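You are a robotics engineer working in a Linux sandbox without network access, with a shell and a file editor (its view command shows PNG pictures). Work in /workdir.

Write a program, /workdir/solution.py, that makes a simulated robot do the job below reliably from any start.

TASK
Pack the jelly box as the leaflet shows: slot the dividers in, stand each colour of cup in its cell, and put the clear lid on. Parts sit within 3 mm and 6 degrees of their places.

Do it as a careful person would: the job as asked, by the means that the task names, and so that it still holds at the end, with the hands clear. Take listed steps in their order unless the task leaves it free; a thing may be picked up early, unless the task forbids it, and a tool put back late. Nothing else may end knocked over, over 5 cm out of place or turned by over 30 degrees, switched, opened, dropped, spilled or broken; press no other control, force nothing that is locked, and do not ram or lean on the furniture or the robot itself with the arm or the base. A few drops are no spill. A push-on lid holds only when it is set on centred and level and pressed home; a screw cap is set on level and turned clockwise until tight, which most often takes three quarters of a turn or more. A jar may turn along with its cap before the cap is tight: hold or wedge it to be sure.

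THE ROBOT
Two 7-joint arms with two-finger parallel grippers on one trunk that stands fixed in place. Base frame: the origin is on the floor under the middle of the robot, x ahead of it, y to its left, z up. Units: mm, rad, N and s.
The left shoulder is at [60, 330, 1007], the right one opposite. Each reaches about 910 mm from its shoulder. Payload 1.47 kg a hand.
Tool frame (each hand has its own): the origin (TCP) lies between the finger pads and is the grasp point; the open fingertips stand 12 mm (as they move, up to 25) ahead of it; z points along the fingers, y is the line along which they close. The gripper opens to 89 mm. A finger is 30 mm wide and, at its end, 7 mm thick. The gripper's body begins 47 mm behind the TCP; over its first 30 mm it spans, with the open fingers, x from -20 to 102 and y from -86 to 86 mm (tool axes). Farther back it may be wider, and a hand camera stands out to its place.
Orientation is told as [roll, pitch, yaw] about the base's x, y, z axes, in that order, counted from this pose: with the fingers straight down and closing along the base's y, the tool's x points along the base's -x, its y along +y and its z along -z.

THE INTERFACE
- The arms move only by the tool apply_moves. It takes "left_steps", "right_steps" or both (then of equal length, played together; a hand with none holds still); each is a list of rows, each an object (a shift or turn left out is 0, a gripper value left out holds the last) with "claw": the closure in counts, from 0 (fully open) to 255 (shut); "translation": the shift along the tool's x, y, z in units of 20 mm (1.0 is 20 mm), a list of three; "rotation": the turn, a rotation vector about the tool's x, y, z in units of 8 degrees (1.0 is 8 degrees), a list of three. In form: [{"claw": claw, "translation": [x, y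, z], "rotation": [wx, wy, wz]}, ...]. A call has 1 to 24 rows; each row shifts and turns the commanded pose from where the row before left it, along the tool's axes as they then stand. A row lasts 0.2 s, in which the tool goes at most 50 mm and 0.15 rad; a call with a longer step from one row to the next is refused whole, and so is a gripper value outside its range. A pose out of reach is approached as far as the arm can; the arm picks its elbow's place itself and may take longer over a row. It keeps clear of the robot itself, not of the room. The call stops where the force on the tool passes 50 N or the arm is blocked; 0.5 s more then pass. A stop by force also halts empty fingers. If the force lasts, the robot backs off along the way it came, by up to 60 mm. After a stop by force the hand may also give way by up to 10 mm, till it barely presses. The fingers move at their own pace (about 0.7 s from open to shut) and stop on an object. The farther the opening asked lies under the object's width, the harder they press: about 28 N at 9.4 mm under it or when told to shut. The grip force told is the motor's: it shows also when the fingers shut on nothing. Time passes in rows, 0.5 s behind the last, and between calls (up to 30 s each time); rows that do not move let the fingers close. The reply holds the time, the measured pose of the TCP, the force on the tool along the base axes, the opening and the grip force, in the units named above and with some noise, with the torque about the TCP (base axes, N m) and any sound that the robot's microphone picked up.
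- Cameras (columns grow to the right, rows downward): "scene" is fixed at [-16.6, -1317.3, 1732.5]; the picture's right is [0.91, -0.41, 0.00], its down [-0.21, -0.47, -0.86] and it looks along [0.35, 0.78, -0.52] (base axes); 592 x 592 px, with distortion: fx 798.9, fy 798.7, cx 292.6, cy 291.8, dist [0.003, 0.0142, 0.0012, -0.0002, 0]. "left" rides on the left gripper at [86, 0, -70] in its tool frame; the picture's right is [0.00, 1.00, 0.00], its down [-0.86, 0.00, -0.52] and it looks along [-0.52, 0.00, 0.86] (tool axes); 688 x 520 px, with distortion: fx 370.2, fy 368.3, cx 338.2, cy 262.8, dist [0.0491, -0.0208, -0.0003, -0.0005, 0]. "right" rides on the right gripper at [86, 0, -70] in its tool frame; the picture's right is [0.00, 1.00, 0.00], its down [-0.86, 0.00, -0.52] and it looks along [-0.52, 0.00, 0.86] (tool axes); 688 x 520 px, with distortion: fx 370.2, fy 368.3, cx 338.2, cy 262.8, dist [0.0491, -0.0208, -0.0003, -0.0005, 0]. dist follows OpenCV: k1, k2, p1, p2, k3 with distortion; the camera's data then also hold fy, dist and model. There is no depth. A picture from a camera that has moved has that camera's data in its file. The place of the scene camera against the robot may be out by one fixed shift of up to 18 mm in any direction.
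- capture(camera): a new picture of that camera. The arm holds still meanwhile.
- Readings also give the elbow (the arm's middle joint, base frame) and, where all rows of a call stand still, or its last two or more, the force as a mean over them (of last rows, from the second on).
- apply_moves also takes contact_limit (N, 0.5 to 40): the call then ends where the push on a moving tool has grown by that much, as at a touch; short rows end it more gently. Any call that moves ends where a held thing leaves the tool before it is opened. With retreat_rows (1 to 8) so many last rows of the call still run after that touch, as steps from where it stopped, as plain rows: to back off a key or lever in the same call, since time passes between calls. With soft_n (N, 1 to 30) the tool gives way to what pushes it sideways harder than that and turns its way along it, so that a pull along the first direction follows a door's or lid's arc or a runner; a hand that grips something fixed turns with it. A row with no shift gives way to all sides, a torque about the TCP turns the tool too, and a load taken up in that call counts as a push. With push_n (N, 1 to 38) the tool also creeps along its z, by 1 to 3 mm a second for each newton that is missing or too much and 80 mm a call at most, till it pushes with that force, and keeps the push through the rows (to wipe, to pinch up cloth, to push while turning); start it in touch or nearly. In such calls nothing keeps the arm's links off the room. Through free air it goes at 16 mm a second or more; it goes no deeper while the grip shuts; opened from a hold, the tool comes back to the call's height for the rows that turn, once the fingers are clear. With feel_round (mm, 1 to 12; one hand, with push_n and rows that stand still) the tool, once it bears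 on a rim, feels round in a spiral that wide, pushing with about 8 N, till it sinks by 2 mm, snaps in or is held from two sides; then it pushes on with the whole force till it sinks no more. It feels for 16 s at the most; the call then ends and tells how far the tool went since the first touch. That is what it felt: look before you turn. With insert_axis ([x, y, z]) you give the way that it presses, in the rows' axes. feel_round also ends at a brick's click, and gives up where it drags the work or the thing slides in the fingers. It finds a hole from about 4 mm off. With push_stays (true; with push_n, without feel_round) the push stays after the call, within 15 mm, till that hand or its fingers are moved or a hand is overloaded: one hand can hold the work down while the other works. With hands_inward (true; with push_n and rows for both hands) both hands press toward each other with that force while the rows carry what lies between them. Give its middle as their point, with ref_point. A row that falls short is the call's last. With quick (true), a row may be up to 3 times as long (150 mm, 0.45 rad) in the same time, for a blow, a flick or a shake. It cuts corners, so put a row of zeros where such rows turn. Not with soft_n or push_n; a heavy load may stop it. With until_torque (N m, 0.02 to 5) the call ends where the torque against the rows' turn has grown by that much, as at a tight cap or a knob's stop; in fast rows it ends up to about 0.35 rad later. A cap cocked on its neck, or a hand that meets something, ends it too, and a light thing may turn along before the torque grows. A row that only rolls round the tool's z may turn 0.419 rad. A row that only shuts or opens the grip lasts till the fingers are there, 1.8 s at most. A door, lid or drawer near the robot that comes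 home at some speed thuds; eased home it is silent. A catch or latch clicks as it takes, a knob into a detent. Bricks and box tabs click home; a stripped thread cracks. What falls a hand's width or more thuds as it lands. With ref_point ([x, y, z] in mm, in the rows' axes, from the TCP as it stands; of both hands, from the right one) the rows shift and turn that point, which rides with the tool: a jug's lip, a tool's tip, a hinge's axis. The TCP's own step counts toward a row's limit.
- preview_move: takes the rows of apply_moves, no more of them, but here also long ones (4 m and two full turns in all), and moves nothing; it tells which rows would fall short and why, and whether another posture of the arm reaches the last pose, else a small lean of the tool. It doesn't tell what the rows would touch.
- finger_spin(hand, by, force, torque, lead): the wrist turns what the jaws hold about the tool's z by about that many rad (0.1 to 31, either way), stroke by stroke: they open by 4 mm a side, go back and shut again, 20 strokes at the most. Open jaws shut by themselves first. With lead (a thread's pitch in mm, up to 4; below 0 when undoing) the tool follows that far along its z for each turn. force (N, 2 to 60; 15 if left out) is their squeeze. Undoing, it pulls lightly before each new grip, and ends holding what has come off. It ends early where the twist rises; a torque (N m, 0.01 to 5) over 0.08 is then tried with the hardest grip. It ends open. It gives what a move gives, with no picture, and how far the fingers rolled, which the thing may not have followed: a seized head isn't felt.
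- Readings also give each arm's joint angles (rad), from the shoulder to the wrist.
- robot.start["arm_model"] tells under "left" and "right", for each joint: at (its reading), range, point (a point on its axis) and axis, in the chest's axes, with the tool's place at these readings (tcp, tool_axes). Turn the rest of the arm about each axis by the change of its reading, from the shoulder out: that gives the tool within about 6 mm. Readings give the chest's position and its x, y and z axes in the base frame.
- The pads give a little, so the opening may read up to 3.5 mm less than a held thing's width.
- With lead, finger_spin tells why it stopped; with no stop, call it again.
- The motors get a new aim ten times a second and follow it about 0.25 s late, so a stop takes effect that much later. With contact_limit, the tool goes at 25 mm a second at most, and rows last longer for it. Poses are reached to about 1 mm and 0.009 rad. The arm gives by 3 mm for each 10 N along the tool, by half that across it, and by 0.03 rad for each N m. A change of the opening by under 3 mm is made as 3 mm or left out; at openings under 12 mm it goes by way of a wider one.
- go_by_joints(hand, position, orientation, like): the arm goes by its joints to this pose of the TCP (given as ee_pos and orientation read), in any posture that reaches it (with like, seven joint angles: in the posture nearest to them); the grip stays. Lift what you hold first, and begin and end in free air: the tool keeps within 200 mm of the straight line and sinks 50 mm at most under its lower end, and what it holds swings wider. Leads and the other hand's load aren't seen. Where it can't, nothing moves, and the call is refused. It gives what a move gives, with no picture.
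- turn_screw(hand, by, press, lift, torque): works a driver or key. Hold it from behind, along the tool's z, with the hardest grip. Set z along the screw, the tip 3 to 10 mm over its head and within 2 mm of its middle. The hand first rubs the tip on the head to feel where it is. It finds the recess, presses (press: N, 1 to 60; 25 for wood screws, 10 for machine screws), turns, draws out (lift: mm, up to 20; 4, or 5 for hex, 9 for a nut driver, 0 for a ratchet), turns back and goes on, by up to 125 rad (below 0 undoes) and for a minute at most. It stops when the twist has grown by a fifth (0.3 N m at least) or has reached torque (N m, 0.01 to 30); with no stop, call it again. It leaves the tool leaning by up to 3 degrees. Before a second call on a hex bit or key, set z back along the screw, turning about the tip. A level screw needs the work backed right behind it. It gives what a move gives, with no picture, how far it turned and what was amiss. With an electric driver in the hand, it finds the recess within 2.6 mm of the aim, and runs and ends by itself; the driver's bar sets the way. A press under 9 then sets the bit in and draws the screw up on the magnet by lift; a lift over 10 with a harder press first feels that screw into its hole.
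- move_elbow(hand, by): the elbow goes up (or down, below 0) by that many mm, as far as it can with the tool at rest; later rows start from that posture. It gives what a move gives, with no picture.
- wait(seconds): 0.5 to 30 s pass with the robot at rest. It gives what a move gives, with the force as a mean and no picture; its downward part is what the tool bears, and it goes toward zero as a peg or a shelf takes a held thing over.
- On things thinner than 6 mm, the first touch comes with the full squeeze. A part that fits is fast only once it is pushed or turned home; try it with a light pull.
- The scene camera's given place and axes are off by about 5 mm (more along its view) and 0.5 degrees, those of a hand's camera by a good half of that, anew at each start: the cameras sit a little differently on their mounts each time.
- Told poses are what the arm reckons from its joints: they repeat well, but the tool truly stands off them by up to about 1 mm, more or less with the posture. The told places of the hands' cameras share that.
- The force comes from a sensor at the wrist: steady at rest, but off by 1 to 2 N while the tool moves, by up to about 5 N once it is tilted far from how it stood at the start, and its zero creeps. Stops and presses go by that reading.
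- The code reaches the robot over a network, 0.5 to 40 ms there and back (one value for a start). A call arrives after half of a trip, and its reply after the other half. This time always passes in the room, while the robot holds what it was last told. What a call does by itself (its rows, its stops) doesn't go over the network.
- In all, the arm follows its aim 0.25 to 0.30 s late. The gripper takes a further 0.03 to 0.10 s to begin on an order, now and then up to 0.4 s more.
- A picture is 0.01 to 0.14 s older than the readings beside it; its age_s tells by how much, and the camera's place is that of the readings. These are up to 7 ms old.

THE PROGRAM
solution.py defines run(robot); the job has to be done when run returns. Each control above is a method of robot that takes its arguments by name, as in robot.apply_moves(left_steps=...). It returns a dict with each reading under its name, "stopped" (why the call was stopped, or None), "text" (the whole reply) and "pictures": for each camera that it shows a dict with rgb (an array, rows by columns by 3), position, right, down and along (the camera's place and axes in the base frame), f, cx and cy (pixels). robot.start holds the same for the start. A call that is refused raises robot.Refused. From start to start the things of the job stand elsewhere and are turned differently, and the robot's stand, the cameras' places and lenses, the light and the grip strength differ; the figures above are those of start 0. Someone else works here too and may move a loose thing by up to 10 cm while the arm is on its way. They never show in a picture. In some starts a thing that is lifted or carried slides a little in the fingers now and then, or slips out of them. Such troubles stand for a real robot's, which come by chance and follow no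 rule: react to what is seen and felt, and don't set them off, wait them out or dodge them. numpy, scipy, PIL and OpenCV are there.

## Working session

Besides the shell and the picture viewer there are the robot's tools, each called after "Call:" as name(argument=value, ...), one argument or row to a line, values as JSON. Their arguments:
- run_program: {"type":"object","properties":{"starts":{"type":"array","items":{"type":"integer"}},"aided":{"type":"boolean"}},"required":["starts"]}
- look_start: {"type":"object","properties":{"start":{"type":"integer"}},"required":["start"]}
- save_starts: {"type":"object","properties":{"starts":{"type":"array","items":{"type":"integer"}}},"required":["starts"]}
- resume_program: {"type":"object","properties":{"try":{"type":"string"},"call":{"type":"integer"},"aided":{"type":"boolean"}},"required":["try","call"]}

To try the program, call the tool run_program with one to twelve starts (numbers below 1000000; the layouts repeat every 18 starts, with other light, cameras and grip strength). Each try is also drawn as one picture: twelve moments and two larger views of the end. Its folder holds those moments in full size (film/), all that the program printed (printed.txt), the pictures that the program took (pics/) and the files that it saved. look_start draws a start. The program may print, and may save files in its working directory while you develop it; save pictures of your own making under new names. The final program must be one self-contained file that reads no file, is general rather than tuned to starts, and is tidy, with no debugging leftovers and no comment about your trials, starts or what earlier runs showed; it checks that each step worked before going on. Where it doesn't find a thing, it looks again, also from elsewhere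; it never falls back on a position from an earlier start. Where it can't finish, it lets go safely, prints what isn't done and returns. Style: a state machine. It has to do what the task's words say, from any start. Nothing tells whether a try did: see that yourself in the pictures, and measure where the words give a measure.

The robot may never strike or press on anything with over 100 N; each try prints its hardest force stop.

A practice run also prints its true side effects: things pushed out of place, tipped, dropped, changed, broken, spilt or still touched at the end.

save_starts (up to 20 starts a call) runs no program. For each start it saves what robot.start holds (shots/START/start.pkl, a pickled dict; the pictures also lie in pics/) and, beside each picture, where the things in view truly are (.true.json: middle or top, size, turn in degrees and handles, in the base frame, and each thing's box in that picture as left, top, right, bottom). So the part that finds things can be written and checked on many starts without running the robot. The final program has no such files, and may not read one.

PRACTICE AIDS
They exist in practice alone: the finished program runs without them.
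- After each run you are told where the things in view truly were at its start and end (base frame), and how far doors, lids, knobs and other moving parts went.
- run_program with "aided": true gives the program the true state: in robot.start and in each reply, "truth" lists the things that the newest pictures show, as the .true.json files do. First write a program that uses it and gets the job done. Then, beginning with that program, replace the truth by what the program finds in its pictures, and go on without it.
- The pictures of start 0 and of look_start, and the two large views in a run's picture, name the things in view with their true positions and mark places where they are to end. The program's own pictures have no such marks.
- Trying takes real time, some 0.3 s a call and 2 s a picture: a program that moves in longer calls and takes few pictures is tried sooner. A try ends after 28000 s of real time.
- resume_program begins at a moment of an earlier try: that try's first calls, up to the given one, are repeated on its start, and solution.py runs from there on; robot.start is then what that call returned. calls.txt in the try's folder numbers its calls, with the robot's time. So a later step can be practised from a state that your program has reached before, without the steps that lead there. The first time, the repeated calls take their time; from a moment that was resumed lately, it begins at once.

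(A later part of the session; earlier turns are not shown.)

```bash
cd /workdir; cat dev/p9_job.py
```

```text
# ---------------------------------------------------------------- the job

STEPS = ((0,), (1, 2, 3), (4, 5, 6, 7), (8, 9, 10, 11), (12,))
# how far a load may have slid down in the fingers unseen
SLIDE = 12.5
# the score from which a cup that was searched for in close pictures counts as found
SURE = 0.55
# yaw from the direction of the reach, and where the box's middle is to lie in the tool's frame
CALIBRATION_VIEWS = ((40, (30, 0, 250)), (40, (0, 70, 170)), (40, (0, -70, 170)), (130, (0, 0, 165)),
                     (220, (0, 0, 165)), (310, (0, 0, 165)), (310, (0, 0, 130)))


def tool_yaw(pose):
    return np.arctan2(-pose[0, 1], pose[1, 1])


class Job:
    """The state machine: each state is a method that returns the next state, or None at the end."""

    def __init__(self, robot):
        self.robot = robot
        self.arms = [Arm(robot, "right"), Arm(robot, "left")]
        self.room = Room(self.arms, min(arm.pose[2, 3] for arm in self.arms) - 40)
        self.pairs, self.surveys, self.calibrated = [], 0, False
        self.seated, self.guesses, self.contents_checked = {}, [], True
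        self.move, self.place, self.passing, self.origin, self.views, self.target = None, None, False, None, [], None
        self.nudge, self.hand_side, self.tries, self.carries, self.complaints = np.zeros(3), 1, 0, 0, []

    def run(self):
        """A refused call, or a reckoning that comes out empty or singular, is a setback like any other."""
        state = self.survey
        while state is not None:
            try:
                trace('state', self, state)  # DEV
                state = state()
            except (Setback, self.robot.Refused, ArithmeticError, LookupError, ValueError) as setback:
                print("setback:", setback)
                say('SETBACK', setback, '' if isinstance(setback, Setback) else traceback.format_exc())  # DEV
                self.complaints.append(str(setback))
                hopeless = len(self.complaints) > 12 or self.complaints[-4:] == [str(setback)] * 4
                state = self.give_up if hopeless else self.recover

    # ---- helpers

    def park(self, arm):
        if not arm.parked:
            travel(self.room, arm, arm.linkage.solve(arm.parking)[0][0])
            arm.parked = True

    def other(self):
        return next(arm for arm in self.arms if arm is not self.arm)

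    def take_over(self, arm):
        """Makes room for an arm by parking the other."""
        self.arm = arm
        self.park(self.other())

    def look_at(self, target, **wishes):
        joints = viewpoint(self.room, self.arm, target, **wishes)
        if joints is None:
            raise Setback(f"the {self.arm.side} hand finds no place to look from")
        travel(self.room, self.arm, joints)
        return self.arm.look()

    def look_twice(self, thing, yaw, height=120):
        """Pictures of a thing from two sides, the first one across the yaw."""
        wishes = dict(spot=(24, 0, height), period=np.pi, ignored=(thing,))
        first = self.look_at(thing.middle(), yaw=yaw + np.pi / 2, **wishes)
        return [first, self.look_at(thing.middle(), yaw=tool_yaw(first.tool) + np.pi / 2, **wishes)]

    def put_box(self, pose):
        """Notes the box's pose; what is seated in it goes along."""
        box = self.room.box
        if pose[:3, 0] @ box.pose[:3, 0] < 0:
            pose = pose @ flat(0, 0, 0, np.pi)
        for thing in self.seated.values():
            thing.pose = pose @ inverse(box.pose) @ thing.pose
        box.pose = pose

    def loose(self):
        return [thing for thing in self.room.things if thing not in self.seated.values()]

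    def unseat(self, things):
        self.seated = {index: thing for index, thing in self.seated.items() if thing not in things}

    def goal_of(self, index):
        return self.room.box.pose @ self.room.box.places()[index][1]

    def goals(self):
        return self.move.goals if self.place is None else [(0, self.goal_of(self.place))]

    def place_of(self, thing):
        """The place in which a thing already stands, though perhaps a little off or turned; else None."""
        for index, (name, _) in enumerate(Box.places()):
            if name == thing.name and thing.tilt() < 0.1 and gap_between(thing.pose, self.goal_of(index))[0] < 6:
                return index
        return None

    def is_seated(self, thing, index, within):
        off = inverse(self.goal_of(index)) @ thing.pose
        shift = carry(off, UP * thing.height / 2) - UP * thing.height / 2
        turned = 0 if isinstance(thing, Cup) else abs(wrap(yaw_of(off), np.pi))
        say('seat', thing.name, shift.round(1), np.degrees([turned, thing.tilt()]).round(1))  # DEV
        return np.hypot(*shift[:2]) < within and shift[2] < 3 and max(turned, thing.tilt()) < np.radians(4)

    # ---- states: getting to know the table

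    def survey(self):
        """Each hand takes pairs of pictures over its half of the table; a repeat looks from other places."""
        self.pairs, (dx, dy, dz) = [], ((0, 0, 0), (50, 70, 0), (-20, -70, 40))[self.surveys % 3]
        self.surveys += 1
        for arm in sorted(self.arms, key=lambda arm: arm is not self.arm):
            self.take_over(arm)
            arm.set_opening(0)
            inner, outer = (-20, -270) if arm.outward < 0 else (180, 450)
            for x, y, lean in ((370, inner, 0), (560, inner, 0), (510, inner, -25),
                               (510, outer, -25), (560, outer, 0), (370, outer, 0)):
                yaws = np.radians([0, 20, -20, 40, -40])
                poses = [frame((x + dx, y + dy - 25, 1120 + dz), pointing(yaw, np.radians(lean))) for yaw in yaws]
                cost, joints = rate(self.room, arm, poses, arm.opening)
                if np.isfinite(cost).any():
                    travel(self.room, arm, joints[np.argmin(cost + 30 * np.abs(yaws))])
                    first = arm.look()
                    arm.glide(arm.pose @ frame((0, 50, 0)), 30)
                    self.pairs.append((first, arm.look()))
        return self.recognise if self.calibrated else self.find_table

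    def survey_points(self):
        return agreed_points([DepthMap(*pair) for pair in self.pairs])

    def find_table(self):
        points = self.survey_points()
        level = table_level(points) + Board.height / 2
        fit = find_box(sum(self.pairs, ()), level)
        say('table', level, fit.pose[:3, 3], fit.share)  # DEV
        if fit.share < 0.15:
            raise Setback("the box is not to be seen")
        self.room.box = Box(fit.pose)
        self.room.floor = level - Board.height
        self.room.map_clutter(points)
        return self.calibrate_cameras

    def calibrate_cameras(self):
        """Each hand looks at the box from all sides; the nearer one also feels how high its floor lies."""
        box = self.room.box
        nearer, farther = sorted(self.arms, key=lambda arm: np.linalg.norm(arm.linkage.shoulder - box.pose[:3, 3]))
        for arm in (nearer, farther):
            self.take_over(arm)
            reach = box.pose[:3, 3] - arm.linkage.shoulder
            pictures = [self.look_at(box.pose[:3, 3], spot=spot, yaw=np.arctan2(reach[1], reach[0]) + np.radians(yaw))
                        for yaw, spot in CALIBRATION_VIEWS]
            if arm is nearer:
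                box.pose = calibrate(pictures, box, 10)
                box.pose[2, 3] = self.feel_floor() - FLOOR
            box.pose = calibrate(pictures, box, 0)
        self.room.floor, self.calibrated = box.pose[2, 3] - Board.height, True
        return self.recognise

    def feel_floor(self):
        """The height at which the shut fingers touch the box's floor."""
        arm, start = self.arm, carry(self.room.box.pose, UP * (FLOOR + 14))
        leans, yaws = np.radians(np.meshgrid([0, 12, -12, 24, -24], np.arange(0, 360, 15))).reshape(2, -1)
        poses = [frame(start, pointing(yaw, lean)) @ frame(-UP * tip_reach(0)) for yaw, lean in zip(yaws, leans)]
        cost, joints = rate(self.room, arm, poses, 0, HOVER)
        best = np.argmin(cost + 100 * np.abs(leans))
        if np.isinf(cost[best]):
            raise Setback("the box is out of reach")
        travel(self.room, arm, joints[best])
        touched = arm.glide(poses[best], 4, contact_limit=3) and not arm.glide(shifted(poses[best], -UP * 22), 1, contact_limit=2)
        height = carry(arm.pose, hand_skin(0)[0])[:, 2].min() + 0.3 * max(arm.wrench[2], 0)
        say('touch', touched, height, arm.wrench[:3])  # DEV
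        arm.rise(HOVER + 14)
        if not touched:
            raise Setback("the box's floor is not where it seemed to be")
        return height

    def recognise(self):
        room, pictures, seated = self.room, sum(self.pairs, ()), list(self.seated.values())
        level = room.box.pose[2, 3]
        fits = [fit_outline(pictures, room.box, pose, (4, 4, 0, 0, 0, 2), (10, 6, 4, 3))
                for pose in (room.box.pose, find_box(pictures, level).pose)]
        fit = max(fits, key=lambda fit: fit.share)
        say('box', [round(f.share, 2) for f in fits])  # DEV
        if fit.share < 0.25:
            raise Setback("the box is not to be seen")
        self.put_box(fit.pose)
        room.board = find_board(pictures, level)
        room.holder = find_holder(pictures, room.board, room.box)
        room.things = seated + find_lid(pictures, level)
        find_dividers(pictures, room, [(name, self.goal_of(index)) for index, (name, _) in enumerate(Box.places())
                                       if index not in self.seated])
        cups, self.guesses = find_cups(pictures, room.board, room.box, seated)
        room.things += cups
        room.map_clutter(self.survey_points())
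        trace('world', self)  # DEV
        return self.look_closer

    def look_closer(self):
        """Looks from near by wherever the survey showed something like a missing cup."""
        room = self.room
        for guess in self.guesses:
            cups = [thing for thing in room.things if isinstance(thing, Cup)]
            if sum(cup.name == guess.name for cup in cups) > 1 or any(cup.distance(guess.middle()) < 5 for cup in cups):
                continue
            self.take_over(min(self.arms, key=lambda arm: np.linalg.norm(arm.linkage.shoulder - guess.middle())))
            if viewpoint(room, self.arm, guess.middle(), (24, 0, 150)) is not None:
                score, cup = search_cup(self.look_twice(guess, 0, 150), guess, room)
                say('closer', guess.name, guess.middle(), score, true_of(cup, cup.pose))  # DEV
                if score > SURE:
                    room.things.append(cup)
                    room.map_clutter(self.survey_points())
        return self.choose

    # ---- states: one carry

    def open_places(self):
        """Those of the leaflet's first step that isn't done."""
        steps = [[index for index in step if index not in self.seated] for step in STEPS]
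        return next(filter(None, steps), [])

    def choose(self):
        """Picks the next carry. Strays in or on the box come first."""
        room, places, wanted = self.room, Box.places(), self.open_places()
        if not wanted:
            return self.finish
        strays = [thing for thing in self.loose() if room.box.holds(carry(thing.pose, thing.skin())).any()]
        if self.seated and not self.contents_checked and not strays:
            return self.check_contents
        room.box.rings = [Ring(carry(inverse(room.box.pose) @ cup.pose, UP * cup.height))
                          for cup in self.seated.values() if isinstance(cup, Cup) and wanted[0] in STEPS[-1]]
        if strays and wanted[0] in STEPS[-1] and not self.contents_checked:
            wanted = []
        self.carries += 1
        if self.carries > 60:
            return self.give_up
        pool = strays or [thing for thing in self.loose() if any(places[index][0] == thing.name for index in wanted)]
        if not pool:
            raise Setback("not found: " + ", ".join(places[index][0] for index in wanted))
        if strays:
            wanted.sort(key=lambda index: np.linalg.norm(self.goal_of(index)[:3, 3] - strays[0].pose[:3, 3]))
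        elif wanted[0] in STEPS[1]:
            wanted.sort(key=lambda index: -self.goal_of(index)[0, 3])
        if (self.plan_packing(self.arms, pool, wanted) or self.plan_resting(self.arms, pool) or self.plan_passing(pool)
                or self.plan_dragging(pool) or self.plan_clearing(pool)):
            return self.inspect
        raise Setback("no way to get hold of: " + ", ".join(thing.name for thing in pool))

    def adopt(self, plans, passing=False):
        """Takes the first plan for which there is room. A plan is a place (or None) and options for plan_move."""
        for self.room.leeway in (0, 4, 8, 12):
            for place, options in plans:
                moves = [move for move in (plan_move(self.room, *option) for option in options) if move]
                if moves:
                    self.move, self.place, self.passing = min(moves, key=lambda move: move.cost), place, passing
                    return True
        self.room.leeway = 0
        return False

    def plan_packing(self, arms, pool, wanted):
        """Straight into the box."""
        return self.adopt([(index, [(arms, thing, thing.grips(), [(0, self.goal_of(index))]) for thing in pool
                                    if thing.name == Box.places()[index][0] and self.place_of(thing) in (None, index)])
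                           for index in wanted])

    def plan_resting(self, arms, pool):
        """To a place on the board where it is handier or out of the way."""
        return self.adopt([(None, [(arms, thing, thing.grips() + thing.other_grips(),
                                    resting_places(self.room, self.arms, thing, stage))])
                           for stage in range(2) for thing in pool])

    def plan_passing(self, pool):
        """A divider that lies flat is taken by its edges and handed to the other hand."""
        return self.adopt([(None, [([arm], thing, thing.pinches(), meeting_places(self.room, arm)) for arm in self.arms])
                           for thing in pool if isinstance(thing, Divider)], passing=True)

    def plan_dragging(self, pool):
        """One that is hemmed in is first dragged into the open."""
        return self.adopt([(None, [([arm], thing, thing.presses(), open_ground(self.room, arm, thing)) for arm in self.arms])
                           for thing in pool if isinstance(thing, Divider)])

    def plan_clearing(self, pool):
        """Moves what may be in the fingers' way, nearest first: loose things, once each, and what is packed round a stray."""
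        skin = np.vstack([carry(thing.pose, thing.skin()) for thing in pool])
        gaps = {thing: thing.distance(skin).min() for thing in self.room.things}
        near = [thing for thing in self.loose() if thing not in pool and not thing.moved and gaps[thing] < 35]
< truncated lines 289-290 >
... len(self.seated) == 1]
        if not self.plan_resting(self.arms, sorted(near, key=lambda thing: gaps[thing] + 8 * isinstance(thing, Divider))):
            return False
        self.unseat([self.move.thing])
        return True

    def find_twists(self, pictures):
        for thing in self.room.things:
            if self.place_of(thing) in STEPS[1]:
                thing.find_twist(pictures, self.room.covers(thing))

    def measure(self, thing, pictures):
        """Corrects a thing's pose from close pictures, all of which must show it there, give or take the camera's error."""
        hiding = self.room.covers(thing)
        fit = thing.refit(pictures, hiding)
        trace('fit', self, thing, fit)  # DEV
        if fit.share < 0.35 or any(best_shift([picture], thing, fit.pose, grid(2.5, 0.5), 2.0, hiding)[1] < 0.75
                                   for picture, agrees in zip(pictures, fit.agreed()) if not agrees):
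            raise Setback(f"the {thing.name} is not where it was")
        thing.pose = fit.pose

    def inspect(self):
        """Measures the thing from near by and plans again with what that shows."""
        room, thing = self.room, self.move.thing
        self.take_over(self.move.arm)
        self.arm.set_opening(self.move.grip.wide)
        self.views = self.look_twice(thing, yaw_of(thing.pose) if not isinstance(thing, Cup) or thing.tilt() > 0.3
                                     else tool_yaw(self.arm.pose) + np.pi / 2)
        if room.box.holds(thing.middle()):
            self.find_twists(self.views)
        if isinstance(thing, Cup):
            fit = thing.refit(self.views, room.covers(thing))
            if fit.share < 0.8:
                score, cup = search_cup(self.views, thing, room)
                say('refound', fit.share, score, true_of(cup, cup.pose))  # DEV
                if score > max(fit.share * fit.agreed().all() + 0.1, SURE):
                    thing.pose = cup.pose
        self.measure(thing, self.views)
        if isinstance(thing, Divider) and thing.fallen():
            thing.find_top(self.views)
        if self.place is not None and self.is_seated(thing, self.place, 5.0) and self.confirm(thing, self.views):
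            return self.choose
        self.move = plan_move(room, [self.arm], thing, self.move.grips, self.goals())
        if self.move is None:
            return self.choose
        return self.drag if isinstance(self.move.grip, Press) else self.grasp

    def drag(self):
        arm, thing, grip = self.arm, self.move.thing, self.move.grip
        _, _, pose, above = best_pose(self.room, arm, thing, [(0, thing.pose)], grip.pose, 0)
        _, (_, goal), _, _ = best_pose(self.room, arm, thing, self.move.goals, grip.pose, 0, (thing,))
        travel(self.room, arm, above)
        touched = arm.lower(raised(pose, -9), 3, arm.weigh()) is not None and arm.pose[2, 3] < pose[2, 3] + 3
        if touched:
            arm.glide(shifted(arm.pose, (goal - thing.pose)[:3, 3]), 4, push_n=4)
            say('dragged', (goal - thing.pose)[:3, 3], (arm.pose - pose)[:3, 3], arm.wrench, arm.stopped)  # DEV
            thing.pose = goal
        arm.rise(HOVER, 8)
        if not touched:
            raise Setback(f"the fingers missed the {thing.name}")
        return self.choose

    def grasp(self):
        """Comes down on the thing, with a last look on the way unless the other hand holds it, and shuts the fingers."""
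        arm, thing, grip = self.arm, self.move.thing, self.move.grip
        _, _, pose, above = best_pose(self.room, arm, thing, [(0, thing.pose)], grip.pose, grip.wide)
        travel(self.room, arm, above)
        if self.other().load is None:
            self.measure(thing, self.views + [arm.look()])
        pose = min(tool_poses(thing, thing.pose, grip.pose), key=lambda option: gap_between(option, pose)[1])
        free = arm.weigh()
        clear = all(arm.lower(raised(pose, height), 4, free) is None for height in (36, 20, 0))
        if isinstance(grip, Pinch) and (not clear or arm.lower(raised(pose, -6), 2.5, free) is not None):
            say('touched', (inverse(arm.pose) @ pose)[:3, 3], arm.wrench - free)  # DEV
            pose = raised(pose, np.clip(arm.pose[2, 3] + grip.clearance - pose[2, 3], -4, 4))
        miss, arm.grip = (inverse(arm.pose) @ pose)[:3, 3], grip
        if np.hypot(*miss[:2]) < 2.5 and miss[2] < 2.5:
            arm.set_opening(grip.tight)
            if arm.squeeze < 7 and grip.tight:
                arm.set_opening(grip.tight - 3)
        say('grip', thing.name, arm.side, 'cost', round(grip.cost), round(self.move.cost), miss, arm.opening, arm.squeeze, arm.stopped or '')  # DEV
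        if not arm.holds():
            arm.set_opening(grip.wide)
            arm.glide(raised(arm.pose, HOVER), 15)
            raise Setback(f"the fingers missed the {thing.name}")
        arm.load, arm.load_pose = thing, frame(miss * [1, 0, 1]) @ inverse(grip.pose)
        self.origin, self.nudge, self.tries = pose @ inverse(grip.pose), np.zeros(3), 0
        return self.straighten if self.place_of(thing) in STEPS[1] else self.lift

    def straighten(self):
        """A short divider that is turned in its slot is wedged there, so it is turned back where it stands."""
        arm, thing = self.arm, self.move.thing
        options = tool_poses(thing, self.goal_of(self.place_of(thing)), inverse(arm.load_pose))
        self.target = min(options, key=lambda pose: gap_between(pose, arm.pose)[1])
        arm.glide(self.target, 2, contact_limit=8)
        say('straightened', arm.stopped, arm.wrench, gap_between(arm.pose, self.target))  # DEV
        return self.lift if self.place is None else self.let_go

    def lift(self):
        """Lifts the load clear, or has the other hand let go of it."""
        giver = self.other()
        if giver.load is None:
            self.arm.rise(20, 4)
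            self.arm.rise(HOVER - 20)
        else:
            giver.load, self.origin = None, None
            giver.set_opening(giver.grip.loose)
            giver.glide(raised(giver.pose, HOVER), 8)
            self.park(giver)
        return self.carry

    def hand_over(self):
        """The other hand is to take the divider by its faces."""
        thing, taker = self.arm.carried(), self.other()
        if not (self.plan_packing([taker], [thing], self.open_places()) or self.plan_resting([taker], [thing])):
            raise Setback(f"the {taker.side} hand can't take the {thing.name} over")
        self.arm = taker
        taker.set_opening(self.move.grip.wide)
        return self.grasp

    def check_box(self, picture):
        """Corrects the box's pose from a picture. Tells whether it was still there."""
        fit = self.room.box.refit([picture], self.room.covers(self.room.box))
        trace('fit', self, self.room.box, fit)  # DEV
        if fit.share > 0.35:
            self.put_box(fit.pose)
        return fit.share > 0.35

    def measure_box(self, pictures):
        if not any([self.check_box(picture) for picture in pictures]):
            raise Setback("the box is not where it was")

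    def hold_over(self, height):
        """Holds the load over its place, looks at both and aims anew. Tells whether the box is still there."""
        arm, thing = self.arm, self.move.thing
        across, self.hand_side = self.target[:3, 1], -self.hand_side
        aside = thing.aside * (self.hand_side * across + np.cross(across, UP) / 2)
        if not arm.glide(shifted(self.target, UP * height + aside), 8, contact_limit=5):
            arm.rise(HOVER - height)
            raise Setback(f"something is in the way of the {thing.name}")
        picture = arm.look()
        fit = arm.carried().refit_held(picture)
        trace('held', self, thing, fit)  # DEV
        if fit.share > 0.3:
            arm.load_pose = inverse(arm.pose) @ fit.pose
        if not self.check_box(picture):
            return False
        options = tool_poses(thing, self.goal_of(self.place), inverse(arm.load_pose))
        self.target = shifted(min(options, key=lambda pose: np.dot(gap_between(pose, self.target), (1, 100))), self.nudge)
        if self.room.hand_room(arm, self.target[None], self.move.grip.loose, (thing,))[0] < -1:
            raise Setback(f"the {thing.name} can't be set down as it is held")
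        return True

    def carry(self):
        arm, thing = self.arm, self.move.thing
        for held in (inverse(arm.load_pose), self.move.grip.pose):
            cost, _, self.target, above = best_pose(self.room, arm, thing, self.goals(), held, self.move.grip.loose, (thing,))
            if np.isfinite(cost):
                break
        else:
            raise Setback(f"the {thing.name} can't be set down as it is held")
        travel(self.room, arm, above)
        if self.passing:
            arm.glide(self.target, 15)
            return self.hand_over
        if self.place is None:
            return self.set_down
        return self.align if self.hold_over(HOVER) else self.search_box

    def align(self):
        """Looks from just over the goal till the aim stays the same."""
        for _ in range(4):
            aim = self.target
            if not self.hold_over(self.move.thing.mouth):
                return self.search_box
            if np.hypot(*(self.target - aim)[:2, 3]) < 1.2 and gap_between(self.target, aim)[1] < 0.02:
                break
        return self.set_down

    def search_box(self):
        box = self.room.box
        self.arm.rise(HOVER - self.move.thing.mouth)
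        pictures = [self.look_at(box.middle(), spot=(30, side * 60, 270)) for side in (-1, 1)]
        fit = find_box(pictures, box.pose[2, 3], box.pose[:2, 3] + [[-260], [260]], self.arm.carried().covers())
        self.tries += 3
        if fit.share < 0.35 or self.tries > 9:
            raise Setback("the box is not where it was")
        self.put_box(fit.pose)
        return self.carry

    def set_down(self):
        """Lowers the load till it bears. If it catches on the way, the torque tells where, and so which way to shift it."""
        arm, thing, borne = self.arm, self.move.thing, None
        free = arm.weigh()
        for height, force in thing.legs:
            if borne is None:
                borne = arm.lower(shifted(self.target, UP * height), force, free)
                if height > 0: say('leg', height, (arm.pose[:2, 3] - self.target[:2, 3]))  # DEV
        short = arm.pose[2, 3] - self.target[2, 3]
        say('down', round(short, 1), (arm.pose[:2, 3] - self.target[:2, 3]), borne)  # DEV
        if short < (2 * SLIDE if self.place is None else SLIDE):
            return self.let_go
        if self.place is None:
            arm.rise(HOVER - short, 5)
            raise Setback(f"something is in the way of the {thing.name}")
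        foot = arm.carried().pose[:3, 3] - arm.pose[:3, 3]
        spot = np.cross(UP, borne[3:] - np.cross(foot, borne[:3]))
        self.nudge, self.tries = self.nudge + thing.dodge * spot / np.linalg.norm(spot), self.tries + 2
        say('caught at', spot / borne[2], 'nudge', self.nudge)  # DEV
        arm.rise(thing.mouth - short, 5)
        if self.tries > 9:
            raise Setback(f"the {thing.name} doesn't go in")
        return self.align

    def let_go(self):
        arm = self.arm
        arm.load.pose, arm.load.moved = shifted(self.target, -self.nudge) @ arm.load_pose, True
        arm.load = None
        arm.set_opening(self.move.grip.loose)
        arm.rise(20, 5)
        arm.rise(HOVER - 20)
        return self.choose if self.place is None else self.verify

    def confirm(self, thing, pictures):
        """Measures the box and the thing in the same pictures, and notes the thing as seated if it is."""
        self.measure_box(pictures)
        self.measure(thing, pictures)
        if self.is_seated(thing, self.place, 2.0):
            self.seated[self.place] = thing
        return self.place in self.seated

    def verify(self):
        """Looks whether the thing sits in its place. If not, it stays loose and is taken again."""
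        self.confirm(self.move.thing, self.look_twice(self.move.thing, yaw_of(self.goal_of(self.place))))
        self.contents_checked &= len(self.seated) != STEPS[-1][0]
        return self.choose

    def check_contents(self):
        """After a setback, and before the lid goes on, all must still sit right.

        What is in doubt counts as loose again, and so do the cups beside a turned divider."""
        room = self.room
        pictures = self.look_twice(room.box, yaw_of(room.box.pose), 180)
        self.measure_box(pictures)
        self.find_twists(pictures)
        turned = [thing for index, thing in self.seated.items()
                  if isinstance(thing, Divider) and not self.is_seated(thing, index, 4)]
        doubtful = list(turned)
        for index, cup in self.seated.items():
            if isinstance(cup, Cup):
                fit = cup.refit(pictures, room.covers(cup))
                trace('fit', self, cup, fit)  # DEV
                if (fit.share < 0.35 or not self.is_seated(Cup(fit.pose, cup.colour), index, 2.4)
                        or any(divider.distance(cup.middle()) < 45 for divider in turned)):
                    doubtful.append(cup)
        self.unseat(doubtful)
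        self.contents_checked = True
        return self.choose

    # ---- states: trouble and the end

    def recover(self):
        """Puts a load back where it came from, or else on the board; with empty hands, looks at the whole table afresh."""
        self.contents_checked = False
        if self.arm.load is None and self.other().load is not None:
            self.take_over(self.other())
        arm = self.arm
        if arm.load is not None and not arm.holds():
            self.room.things.remove(arm.load)
            arm.load = None
            arm.rise(max(self.room.floor + 120 - arm.pose[2, 3], 0))
        if arm.load is None:
            return self.survey
        goals = [(-20, self.origin)] * (self.origin is not None) + resting_places(self.room, self.arms, arm.load, 0)
        self.move, self.place, self.passing = Move(0, arm, arm.load, arm.grip, [], goals), None, False
        self.nudge, self.tries = np.zeros(3), 0
        return self.carry

    def give_up(self):
        try:
            for arm in self.arms:
                if arm.load is not None:
                    arm.load = None
                    arm.glide(shifted(arm.pose, -UP * 300), 3, contact_limit=3)
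                    arm.set_opening(arm.grip.loose)
                    arm.rise(HOVER)
            for arm in self.arms:
                self.park(arm)
        except (Setback, self.robot.Refused) as setback:
            print("setback:", setback)
        print("Not done:", ", ".join(name for index, (name, _) in enumerate(Box.places()) if index not in self.seated))

    def finish(self):
        for arm in self.arms:
            self.park(arm)
        print("The box is packed and the lid is on.")


def run(robot):
    Job(robot).run()
```

```bash
cd /workdir; sed -n 1,330p dev/p5_things.py
```

```text
# ---------------------------------------------------------------- the things of the job

FLOOR = 4.0
PITCH = 50.5
COLOURS = ("purple", "green", "orange", "red")
LEAFLET_ROWS = (COLOURS, COLOURS[::-1])
ROUND = np.array([[np.cos(a), np.sin(a), 0] for a in np.radians(np.arange(0, 360, 7.5))])


def block_distance(blocks, points):
    nearest = np.full(points.shape[:-1], np.inf)
    for middle, half in blocks:
        outside = np.abs(carry(inverse(middle), points)) - half
        nearest = np.minimum(nearest, np.linalg.norm(np.maximum(outside, 0), axis=-1) + np.minimum(outside.max(-1), 0))
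    return nearest


def post_distance(points, radius, low, high):
    """Distance from a round post on the z axis."""
    outside = np.stack([np.hypot(points[..., 0], points[..., 1]) - radius,
                        np.maximum(low - points[..., 2], points[..., 2] - high)], -1)
    return np.linalg.norm(np.maximum(outside, 0), axis=-1) + np.minimum(outside.max(-1), 0)


def block_skin(blocks, spacing):
    """Points on the faces of blocks."""
    points = []
    for middle, half in blocks:
        steps = [np.linspace(-1, 1, int(np.ceil(2 * size / spacing)) + 1) for size in half]
        grid = np.stack(np.meshgrid(*steps), -1).reshape(-1, 3)
        points.append(carry(middle, grid[np.abs(grid).max(1) == 1] * half))
    return np.vstack(points)


def straight(start, end, outward, count):
    """Outline points along a line."""
    start, end = np.array(start, float), np.array(end, float)
    way = (end - start) / np.linalg.norm(end - start)
    return np.linspace(start, end, count), np.tile(way, (count, 1)), np.tile(np.array(outward, float), (count, 1))


def joined(parts):
    return [np.vstack(part) for part in zip(*parts)]


class Grip:
    """A way to hold a thing: `point` (own frame) lies `depth` behind the fingertips and `aside` along the tool's x.

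    The thing is `width` wide there. The fingers come `wide` open, are asked for `tight` and let go to `loose`."""

    def __init__(self, cost, point, yaw, lean, depth, aside, width, wide, tight, loose):
        self.cost, self.width, self.wide, self.tight, self.loose = cost, width, wide, tight, loose
        self.pose = frame(point, pointing(yaw, np.radians(lean))) @ frame((-aside, 0, depth - tip_reach(width)))


ON_FACE = frame(UP * 15, turn([-np.pi / 2, 0, 0]))


class Pinch(Grip):
    """The fingertips take a divider that lies flat by its long edges. They first go on down till they touch the ground."""

    clearance = 2.0

    def __init__(self, cost, along, yaw, lean):
        super().__init__(cost, (along, 0, 1.5), yaw, lean, depth_for(3 - self.clearance, lean), 0, 30, 37, 25, 39)
        self.pose = ON_FACE @ self.pose


class Press(Grip):
    """The shut fingertips stand just over the face of a divider that lies flat, ready to drag it."""

    def __init__(self, yaw, lean):
        super().__init__(2 * abs(lean), (0, 0, 1.5), np.radians(yaw), lean, depth_for(-3, lean), 0, 0, 0, 0, 0)
        self.pose = ON_FACE @ self.pose


def depth_for(drop, lean, aside=0.0):
    """The depth of a leaning grip whose lowest corner lies `drop` under the point held."""
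    return (drop - (15 - abs(aside)) * abs(np.sin(np.radians(lean)))) / np.cos(np.radians(lean))


class Thing:
    """A thing on the table. Its pose is that of the middle of its foot, with x along its length.

    legs: it is lowered in legs, each down to a height over its seat (mm) and with a limit to the force (N).
    mouth, aside: how far over and beside its goal it is held to be looked at.
    dodge: where it catches on something, how far it is shifted toward that spot.
    overhang: how far it may stand out over the board's edge."""

    name, blocks, span, height = "", (), 130.0, 0.0
    mouth, aside, dodge, overhang = 37.0, 0.0, -1.0, 0.0
    legs = ((37, 3), (32, 3), (28, 3), (20, 3), (5, 8), (-9, 5))

    def __init__(self, pose):
        self.pose, self.moved = pose, False

    def distance(self, points):
        return block_distance(placed(self.pose, self.blocks), points)

    def near(self, points, within):
        """A quick test that no point within that distance fails."""
        return np.abs(points[..., :2] - self.pose[:2, 3]).max(-1) < self.span + within

    def covers(self):
        """The blocks by which it hides other things."""
        return placed(self.pose, self.blocks)

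    def spins(self, pose):
        """The turns about its own z in which it is the same."""
        return 0.0, np.pi

    def other_grips(self):
        """Those that serve only to move it about outside the box."""
        return []

    def skin(self):
        return block_skin(self.blocks, 12.0)

    def middle(self):
        return carry(self.pose, UP * self.height / 2)

    def tilt(self):
        return np.arccos(np.clip(self.pose[2, 2], -1, 1))


class Board(Thing):
    name, span, height, half = "board", 405.0, 9.0, np.array([375.0, 145.0])
    blocks = [block((-375, 375), (-145, 145), (0, 9))]

    def outlines(self, eye):
        return [(lambda colours: -blueness(colours), block_outline(self.blocks, eye, 12.0))]

    def top(self):
        return self.pose[2, 3] + self.height

    def inset(self, points):
        """How far inside the board's edge points lie."""
        return (self.half - np.abs(carry(inverse(self.pose), points)[..., :2])).min(-1)


class Holder(Thing):
    """The block in whose grooves the dividers stand."""

    name, height = "holder", 17.0
    blocks = [block((-114, 114), (-52, 52), (0, 15.5))]

    def holds(self, points):
        return np.all(np.abs(carry(inverse(self.pose), points)[..., :2]) < (112, 50), axis=-1)


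class Box(Thing):
    """rings: those of the cups in it, which show through the lid better than the walls do."""

    name, height, rings = "box", 28.0, ()
    walls = ([block((-104.6, 104.6), (side * 49.9, side * 53.5), (3.5, 28)) for side in (-1, 1)]
             + [block((side * 101.2, side * 104.6), (-53.5, 53.5), (3.5, 28)) for side in (-1, 1)])
    blocks = walls + [block((-111, 111), (-60, 60), (0, FLOOR))] + [
        block((side * 94, side * 102), (-6, 6), (0, 30)) for side in (-1, 1)]

    def outlines(self, eye):
        points, tangents, outward = block_outline(self.walls, eye)
        off_ribs = np.abs(points[:, 1]) > 12
        walls = [(blueness, (points[off_ribs], tangents[off_ribs], outward[off_ribs]))]
        return walls + [outline for ring in self.rings for outline in ring.outlines(eye)]

    def holds(self, points):
        return np.all(np.abs(carry(inverse(self.pose), points)[..., :2]) < (104, 53), axis=-1)

    def refit(self, pictures, hiding):
        return fit_outline(pictures, self, self.pose, (4, 4, 0, 0, 0, 2), (10, 6, 4, 3), hiding)

    @staticmethod
    def places():
        """What goes where, in the leaflet's order: (name, pose in the box)."""
        places = [("long divider", flat(0, 0, FLOOR))]
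        places += [("short divider", flat(k * PITCH, 0, FLOOR, np.pi / 2)) for k in (0, -1, 1)]
        for side, row in zip((1, -1), LEAFLET_ROWS):
            places += [(colour + " cup", flat((k - 1.5) * PITCH, side * PITCH / 2, FLOOR)) for k, colour in enumerate(row)]
        return places + [("lid", flat(0, 0, FLOOR))]


class Divider(Thing):
    height, mouth, aside = 30.0, 48.0, 15.0
    legs = tuple((height, 3) for height in (46, 37, 32, 28, 24, 20, 16)) + ((5, 8), (-9, 5))
    LENGTHS = {"long divider": 201.0, "short divider": 99.0}
    OVERTURN = frame(UP * 30, np.diag([1.0, -1.0, -1.0]))

    def __init__(self, pose, name):
        super().__init__(pose)
        self.name, self.end, self.long = name, self.LENGTHS[name] / 2, name == "long divider"
        self.blocks = [block((-self.end, self.end), (-1.5, 1.5), (0, 30))]

    def fallen(self):
        return self.tilt() > 0.55

    def grips(self):
        """By the top edge, with the end on the camera's side in view."""
        return [Grip(abs(lean) + cost, (self.end - inset, 0, 30), np.pi, lean, depth_for(14, lean), 0, 3, 22, 0, 13)
                for lean in range(-40, 41, 10) for inset, cost in ((74, 0), (25, 25))]

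    def other_grips(self):
        """With the very fingertips, where something lies close beside it."""
        return [Grip(60 + abs(lean), UP * 30, np.pi, lean, depth_for(8, lean), 0, 3, 14, 0, 13) for lean in (0, 10, -10)]

    def pinches(self):
        """They leave room for the other hand's grip."""
        spots = ((25, 0), (0, 8), (85, 10)) if self.long else ((30, 0),)
        return [Pinch(cost + 2 * abs(lean), side * along, yaw, lean)
                for along, cost in spots for side in (-1, 1) for yaw in (0, np.pi) for lean in (0, 8, -8, 16, -16)]

    @staticmethod
    def presses():
        return [Press(yaw, lean) for yaw in (0, 90, 180, 270) for lean in (0, 10, -10)]

    def find_top(self, pictures):
        """The notches tell which edge of a fallen divider is its top."""
        xs, zs = ((-PITCH, 0, PITCH), (19, 23, 27)) if self.long else ((0,), (3, 7, 11))
        spots = [[[(x + shift + beside, 0, z) for x in xs for z in zs] for shift in range(-3, 4)] for beside in (-6, 0, 6)]

        def notched(pose):
            colours = [picture.colours(picture.project(carry(pose, spots))) for picture in pictures]
            left, middle, right = np.log(np.concatenate(colours, 2) + 12)
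            return np.linalg.norm([middle - left, middle - right], axis=-1).min(0).mean(1).max()

        say('notches', notched(self.pose), notched(self.pose @ self.OVERTURN))  # DEV
        self.pose = max(self.pose, self.pose @ self.OVERTURN, key=notched)

    def find_twist(self, pictures, hiding):
        """A knock can turn a short divider about the spot where it crosses the long one."""
        found = [best_shift(pictures, self, self.pose @ flat(0, 0, 0, yaw), grid(1, 1), 2.5, hiding)
                 for yaw in np.radians(np.arange(-25, 26))]
        pose, score = max(found, key=lambda pair: pair[1])
        if score > 0.6:
            self.pose = pose

    def fit_fallen(self, pictures, pose, reaches, hiding):
        """A slant across so narrow a face shows only roughly, so it counts as none if it is slight or none fits better."""
        fit = fit_outline(pictures, self, pose, (3, 3, 3, 8, 2, 2), reaches, hiding)
        slant = wrap(np.arctan2(fit.pose[2, 2], fit.pose[2, 1]), np.pi)
        level = fit.pose @ frame(UP * 15, turn([slant, 0, 0])) @ frame(-UP * 15)
        level = fit_outline(pictures, self, level, (2, 2, 2, 0, 1, 1), (6, 4, 3) if abs(slant) > 0.26 else (4, 3), hiding)
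        say('off flat', np.degrees(slant), fit.share, level.share)  # DEV
        return level if abs(slant) < 0.26 or level.share > fit.share else fit

    def whiteness(self, pictures, hiding):
        """How much the pictures show its warm white on its top edge or, if it has fallen, on its face; from 0 to 1."""
        spots = np.meshgrid(np.linspace(4 - self.end, self.end - 4, 30), [0], (6, 15, 24) if self.fallen() else (30,))
        points, shown = carry(self.pose, np.stack(spots, -1).reshape(-1, 3)), [np.zeros(3)]
        for picture in pictures:
            pixels = picture.project(points)
            shown.append(pallor(picture.colours(pixels[picture.shows(pixels) & ~behind(hiding, picture.eye[:3, 3], points)])))
        return np.concatenate(shown).mean()

    def in_wall(self, box):
        """Whether it would stand where a wall of the box is, whose top edge can look much like its own."""
        line = carry(self.pose, np.linspace((-self.end, 0, 15), (self.end, 0, 15), 21))
        return not self.fallen() and np.median(block_distance(placed(box.pose, box.walls), line)) < 2

    def refit(self, pictures, hiding):
        """If it doesn't fit where it was, it may have caught on something and stand higher or tipped."""
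        if self.fallen():
            pose, _ = best_shift(pictures, self, self.pose, grid(6, 2.0, (-4, 0, 4)), 3.0, hiding)
            return self.fit_fallen(pictures, pose, (8, 6, 4, 3), hiding)
        fits = [fit_outline(pictures, self, self.pose, (4, 3, 3, 0, 2, 2), (10, 6, 4, 3), hiding)]
        if np.any(fits[0].hits < 0.6 * fits[0].seen):
            tipped = [self.pose @ frame(axes=turn([0, tip, 0])) for tip in np.linspace(-16, 16, 17) / self.end]
            found = [best_shift(pictures, self, pose, grid(0, 1, np.arange(0, 33, 1.5)), 2.5, hiding) for pose in tipped]
            pose, _ = max(found, key=lambda pair: pair[1])
            fits.append(fit_outline(pictures, self, pose, (4, 3, 2, 0, 1, 2), (6, 4, 3), hiding))
        return max(fits, key=lambda fit: fit.share)

    def refit_held(self, picture):
        """Seen edge-on it is a strip. Where the strip stops, and where its top ends, tell its slide and its tip."""
        eye = carry(inverse(self.pose), picture.eye[:3, 3])
        side = np.sign(eye[0])
        along = np.arange(self.end - 25, self.end + 35, 0.1)
        spots = np.stack(np.meshgrid(side * along, np.arange(-4.5, 4.6, 0.25), [30]), -1).reshape(-1, len(along), 3)
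        lanes = np.log(picture.colours(picture.project(carry(self.pose, spots))) + 12)
        left, middle, right = lanes[:-20], ndimage.uniform_filter1d(lanes, 3, axis=0)[10:-10], lanes[20:]
        strips = np.linalg.norm(middle - np.array([left, right, (left + right) / 2]), axis=3).min(0)
        lane = np.average(np.arange(len(strips)), weights=strips[:, 100:280].mean(1) ** 4).round().astype(int)
        strip, middle = strips[max(lane - 2, 0):lane + 3].max(0), middle[lane]
        before = np.roll(ndimage.minimum_filter1d(strip, 11), 9)
        after = np.roll(ndimage.uniform_filter1d(strip, 11), -9)
        edge = np.linalg.norm(np.roll(middle, 2, 0) - np.roll(middle, -2, 0), axis=1)
        mottle = np.linalg.norm(np.roll(middle, 5, 0) - np.roll(middle, 18, 0), axis=1)
        stop = (before - after) / (before + after + 0.15) * (1 + np.minimum(edge / (before + 0.1), 1)) - np.minimum(mottle, 0.6)
        slides, tips = np.reshape(np.meshgrid(np.arange(-12, 12, 0.1), np.radians(np.arange(-12, 12.1, 0.5))), (2, -1))
        pivot = carry(inverse(self.pose), picture.tool[:3, 3])

        def corner(height):
            x, z = side * self.end - pivot[0], height - pivot[2]
            x, z = (pivot[0] + slides + x * np.cos(tips) + z * np.sin(tips), pivot[2] + z * np.cos(tips) - x * np.sin(tips))
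            return side * (eye[0] + (x - eye[0]) * (eye[2] - 30) / (eye[2] - z))

        top, foot = corner(30), corner(0)
        found = np.interp(np.maximum(top, foot), along, stop)
        crease = np.interp(top, along, np.tanh(edge / 0.1)) * (top < foot - 1)
        best = np.argmax(found + 0.25 * crease - 0.3 * (slides / 12) ** 2 - 1.2 * np.abs(tips))
        pose = self.pose @ frame(pivot + [slides[best], 0, 0], turn([0, tips[best], 0])) @ frame(-pivot)
        self.found = found[best],  # DEV
        return Fit(pose, [30], [30 * (found[best] > 0.5)])

    def outlines(self, eye):
        """The bright top edge, with those ends that show against what lies behind; of a fallen one, all that is pale."""
        if self.fallen():
            return [(pallor, block_outline(self.blocks, eye, 3.0))]
        end, parts = self.end, []
        for side in (-1, 1):
            parts.append(straight((3 - end, side * 1.5, 30), (end - 3, side * 1.5, 30), (0, side, 0), int(end / 2)))
            if side * eye[0] < end:
                parts.append(straight((side * end, -0.6, 30), (side * end, 0.6, 30), (side, 0, 0), 6))
        return [(whiteness, joined(parts))]


class Ring:
    """The white ring on a cup's label. A grip squeezes it a little out of round."""

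    inner, outer = 16.7, 18.1

    def __init__(self, middle, squeezed=False):
        self.middle, self.round = middle, ROUND * ([1.01, 0.98, 1] if squeezed else 1)

    def at(self, share):
        """Points round it, from its inner edge (0) to its outer one (1)."""
        return self.middle + self.round * (self.inner + share * (self.outer - self.inner))

    def outlines(self, eye):
```

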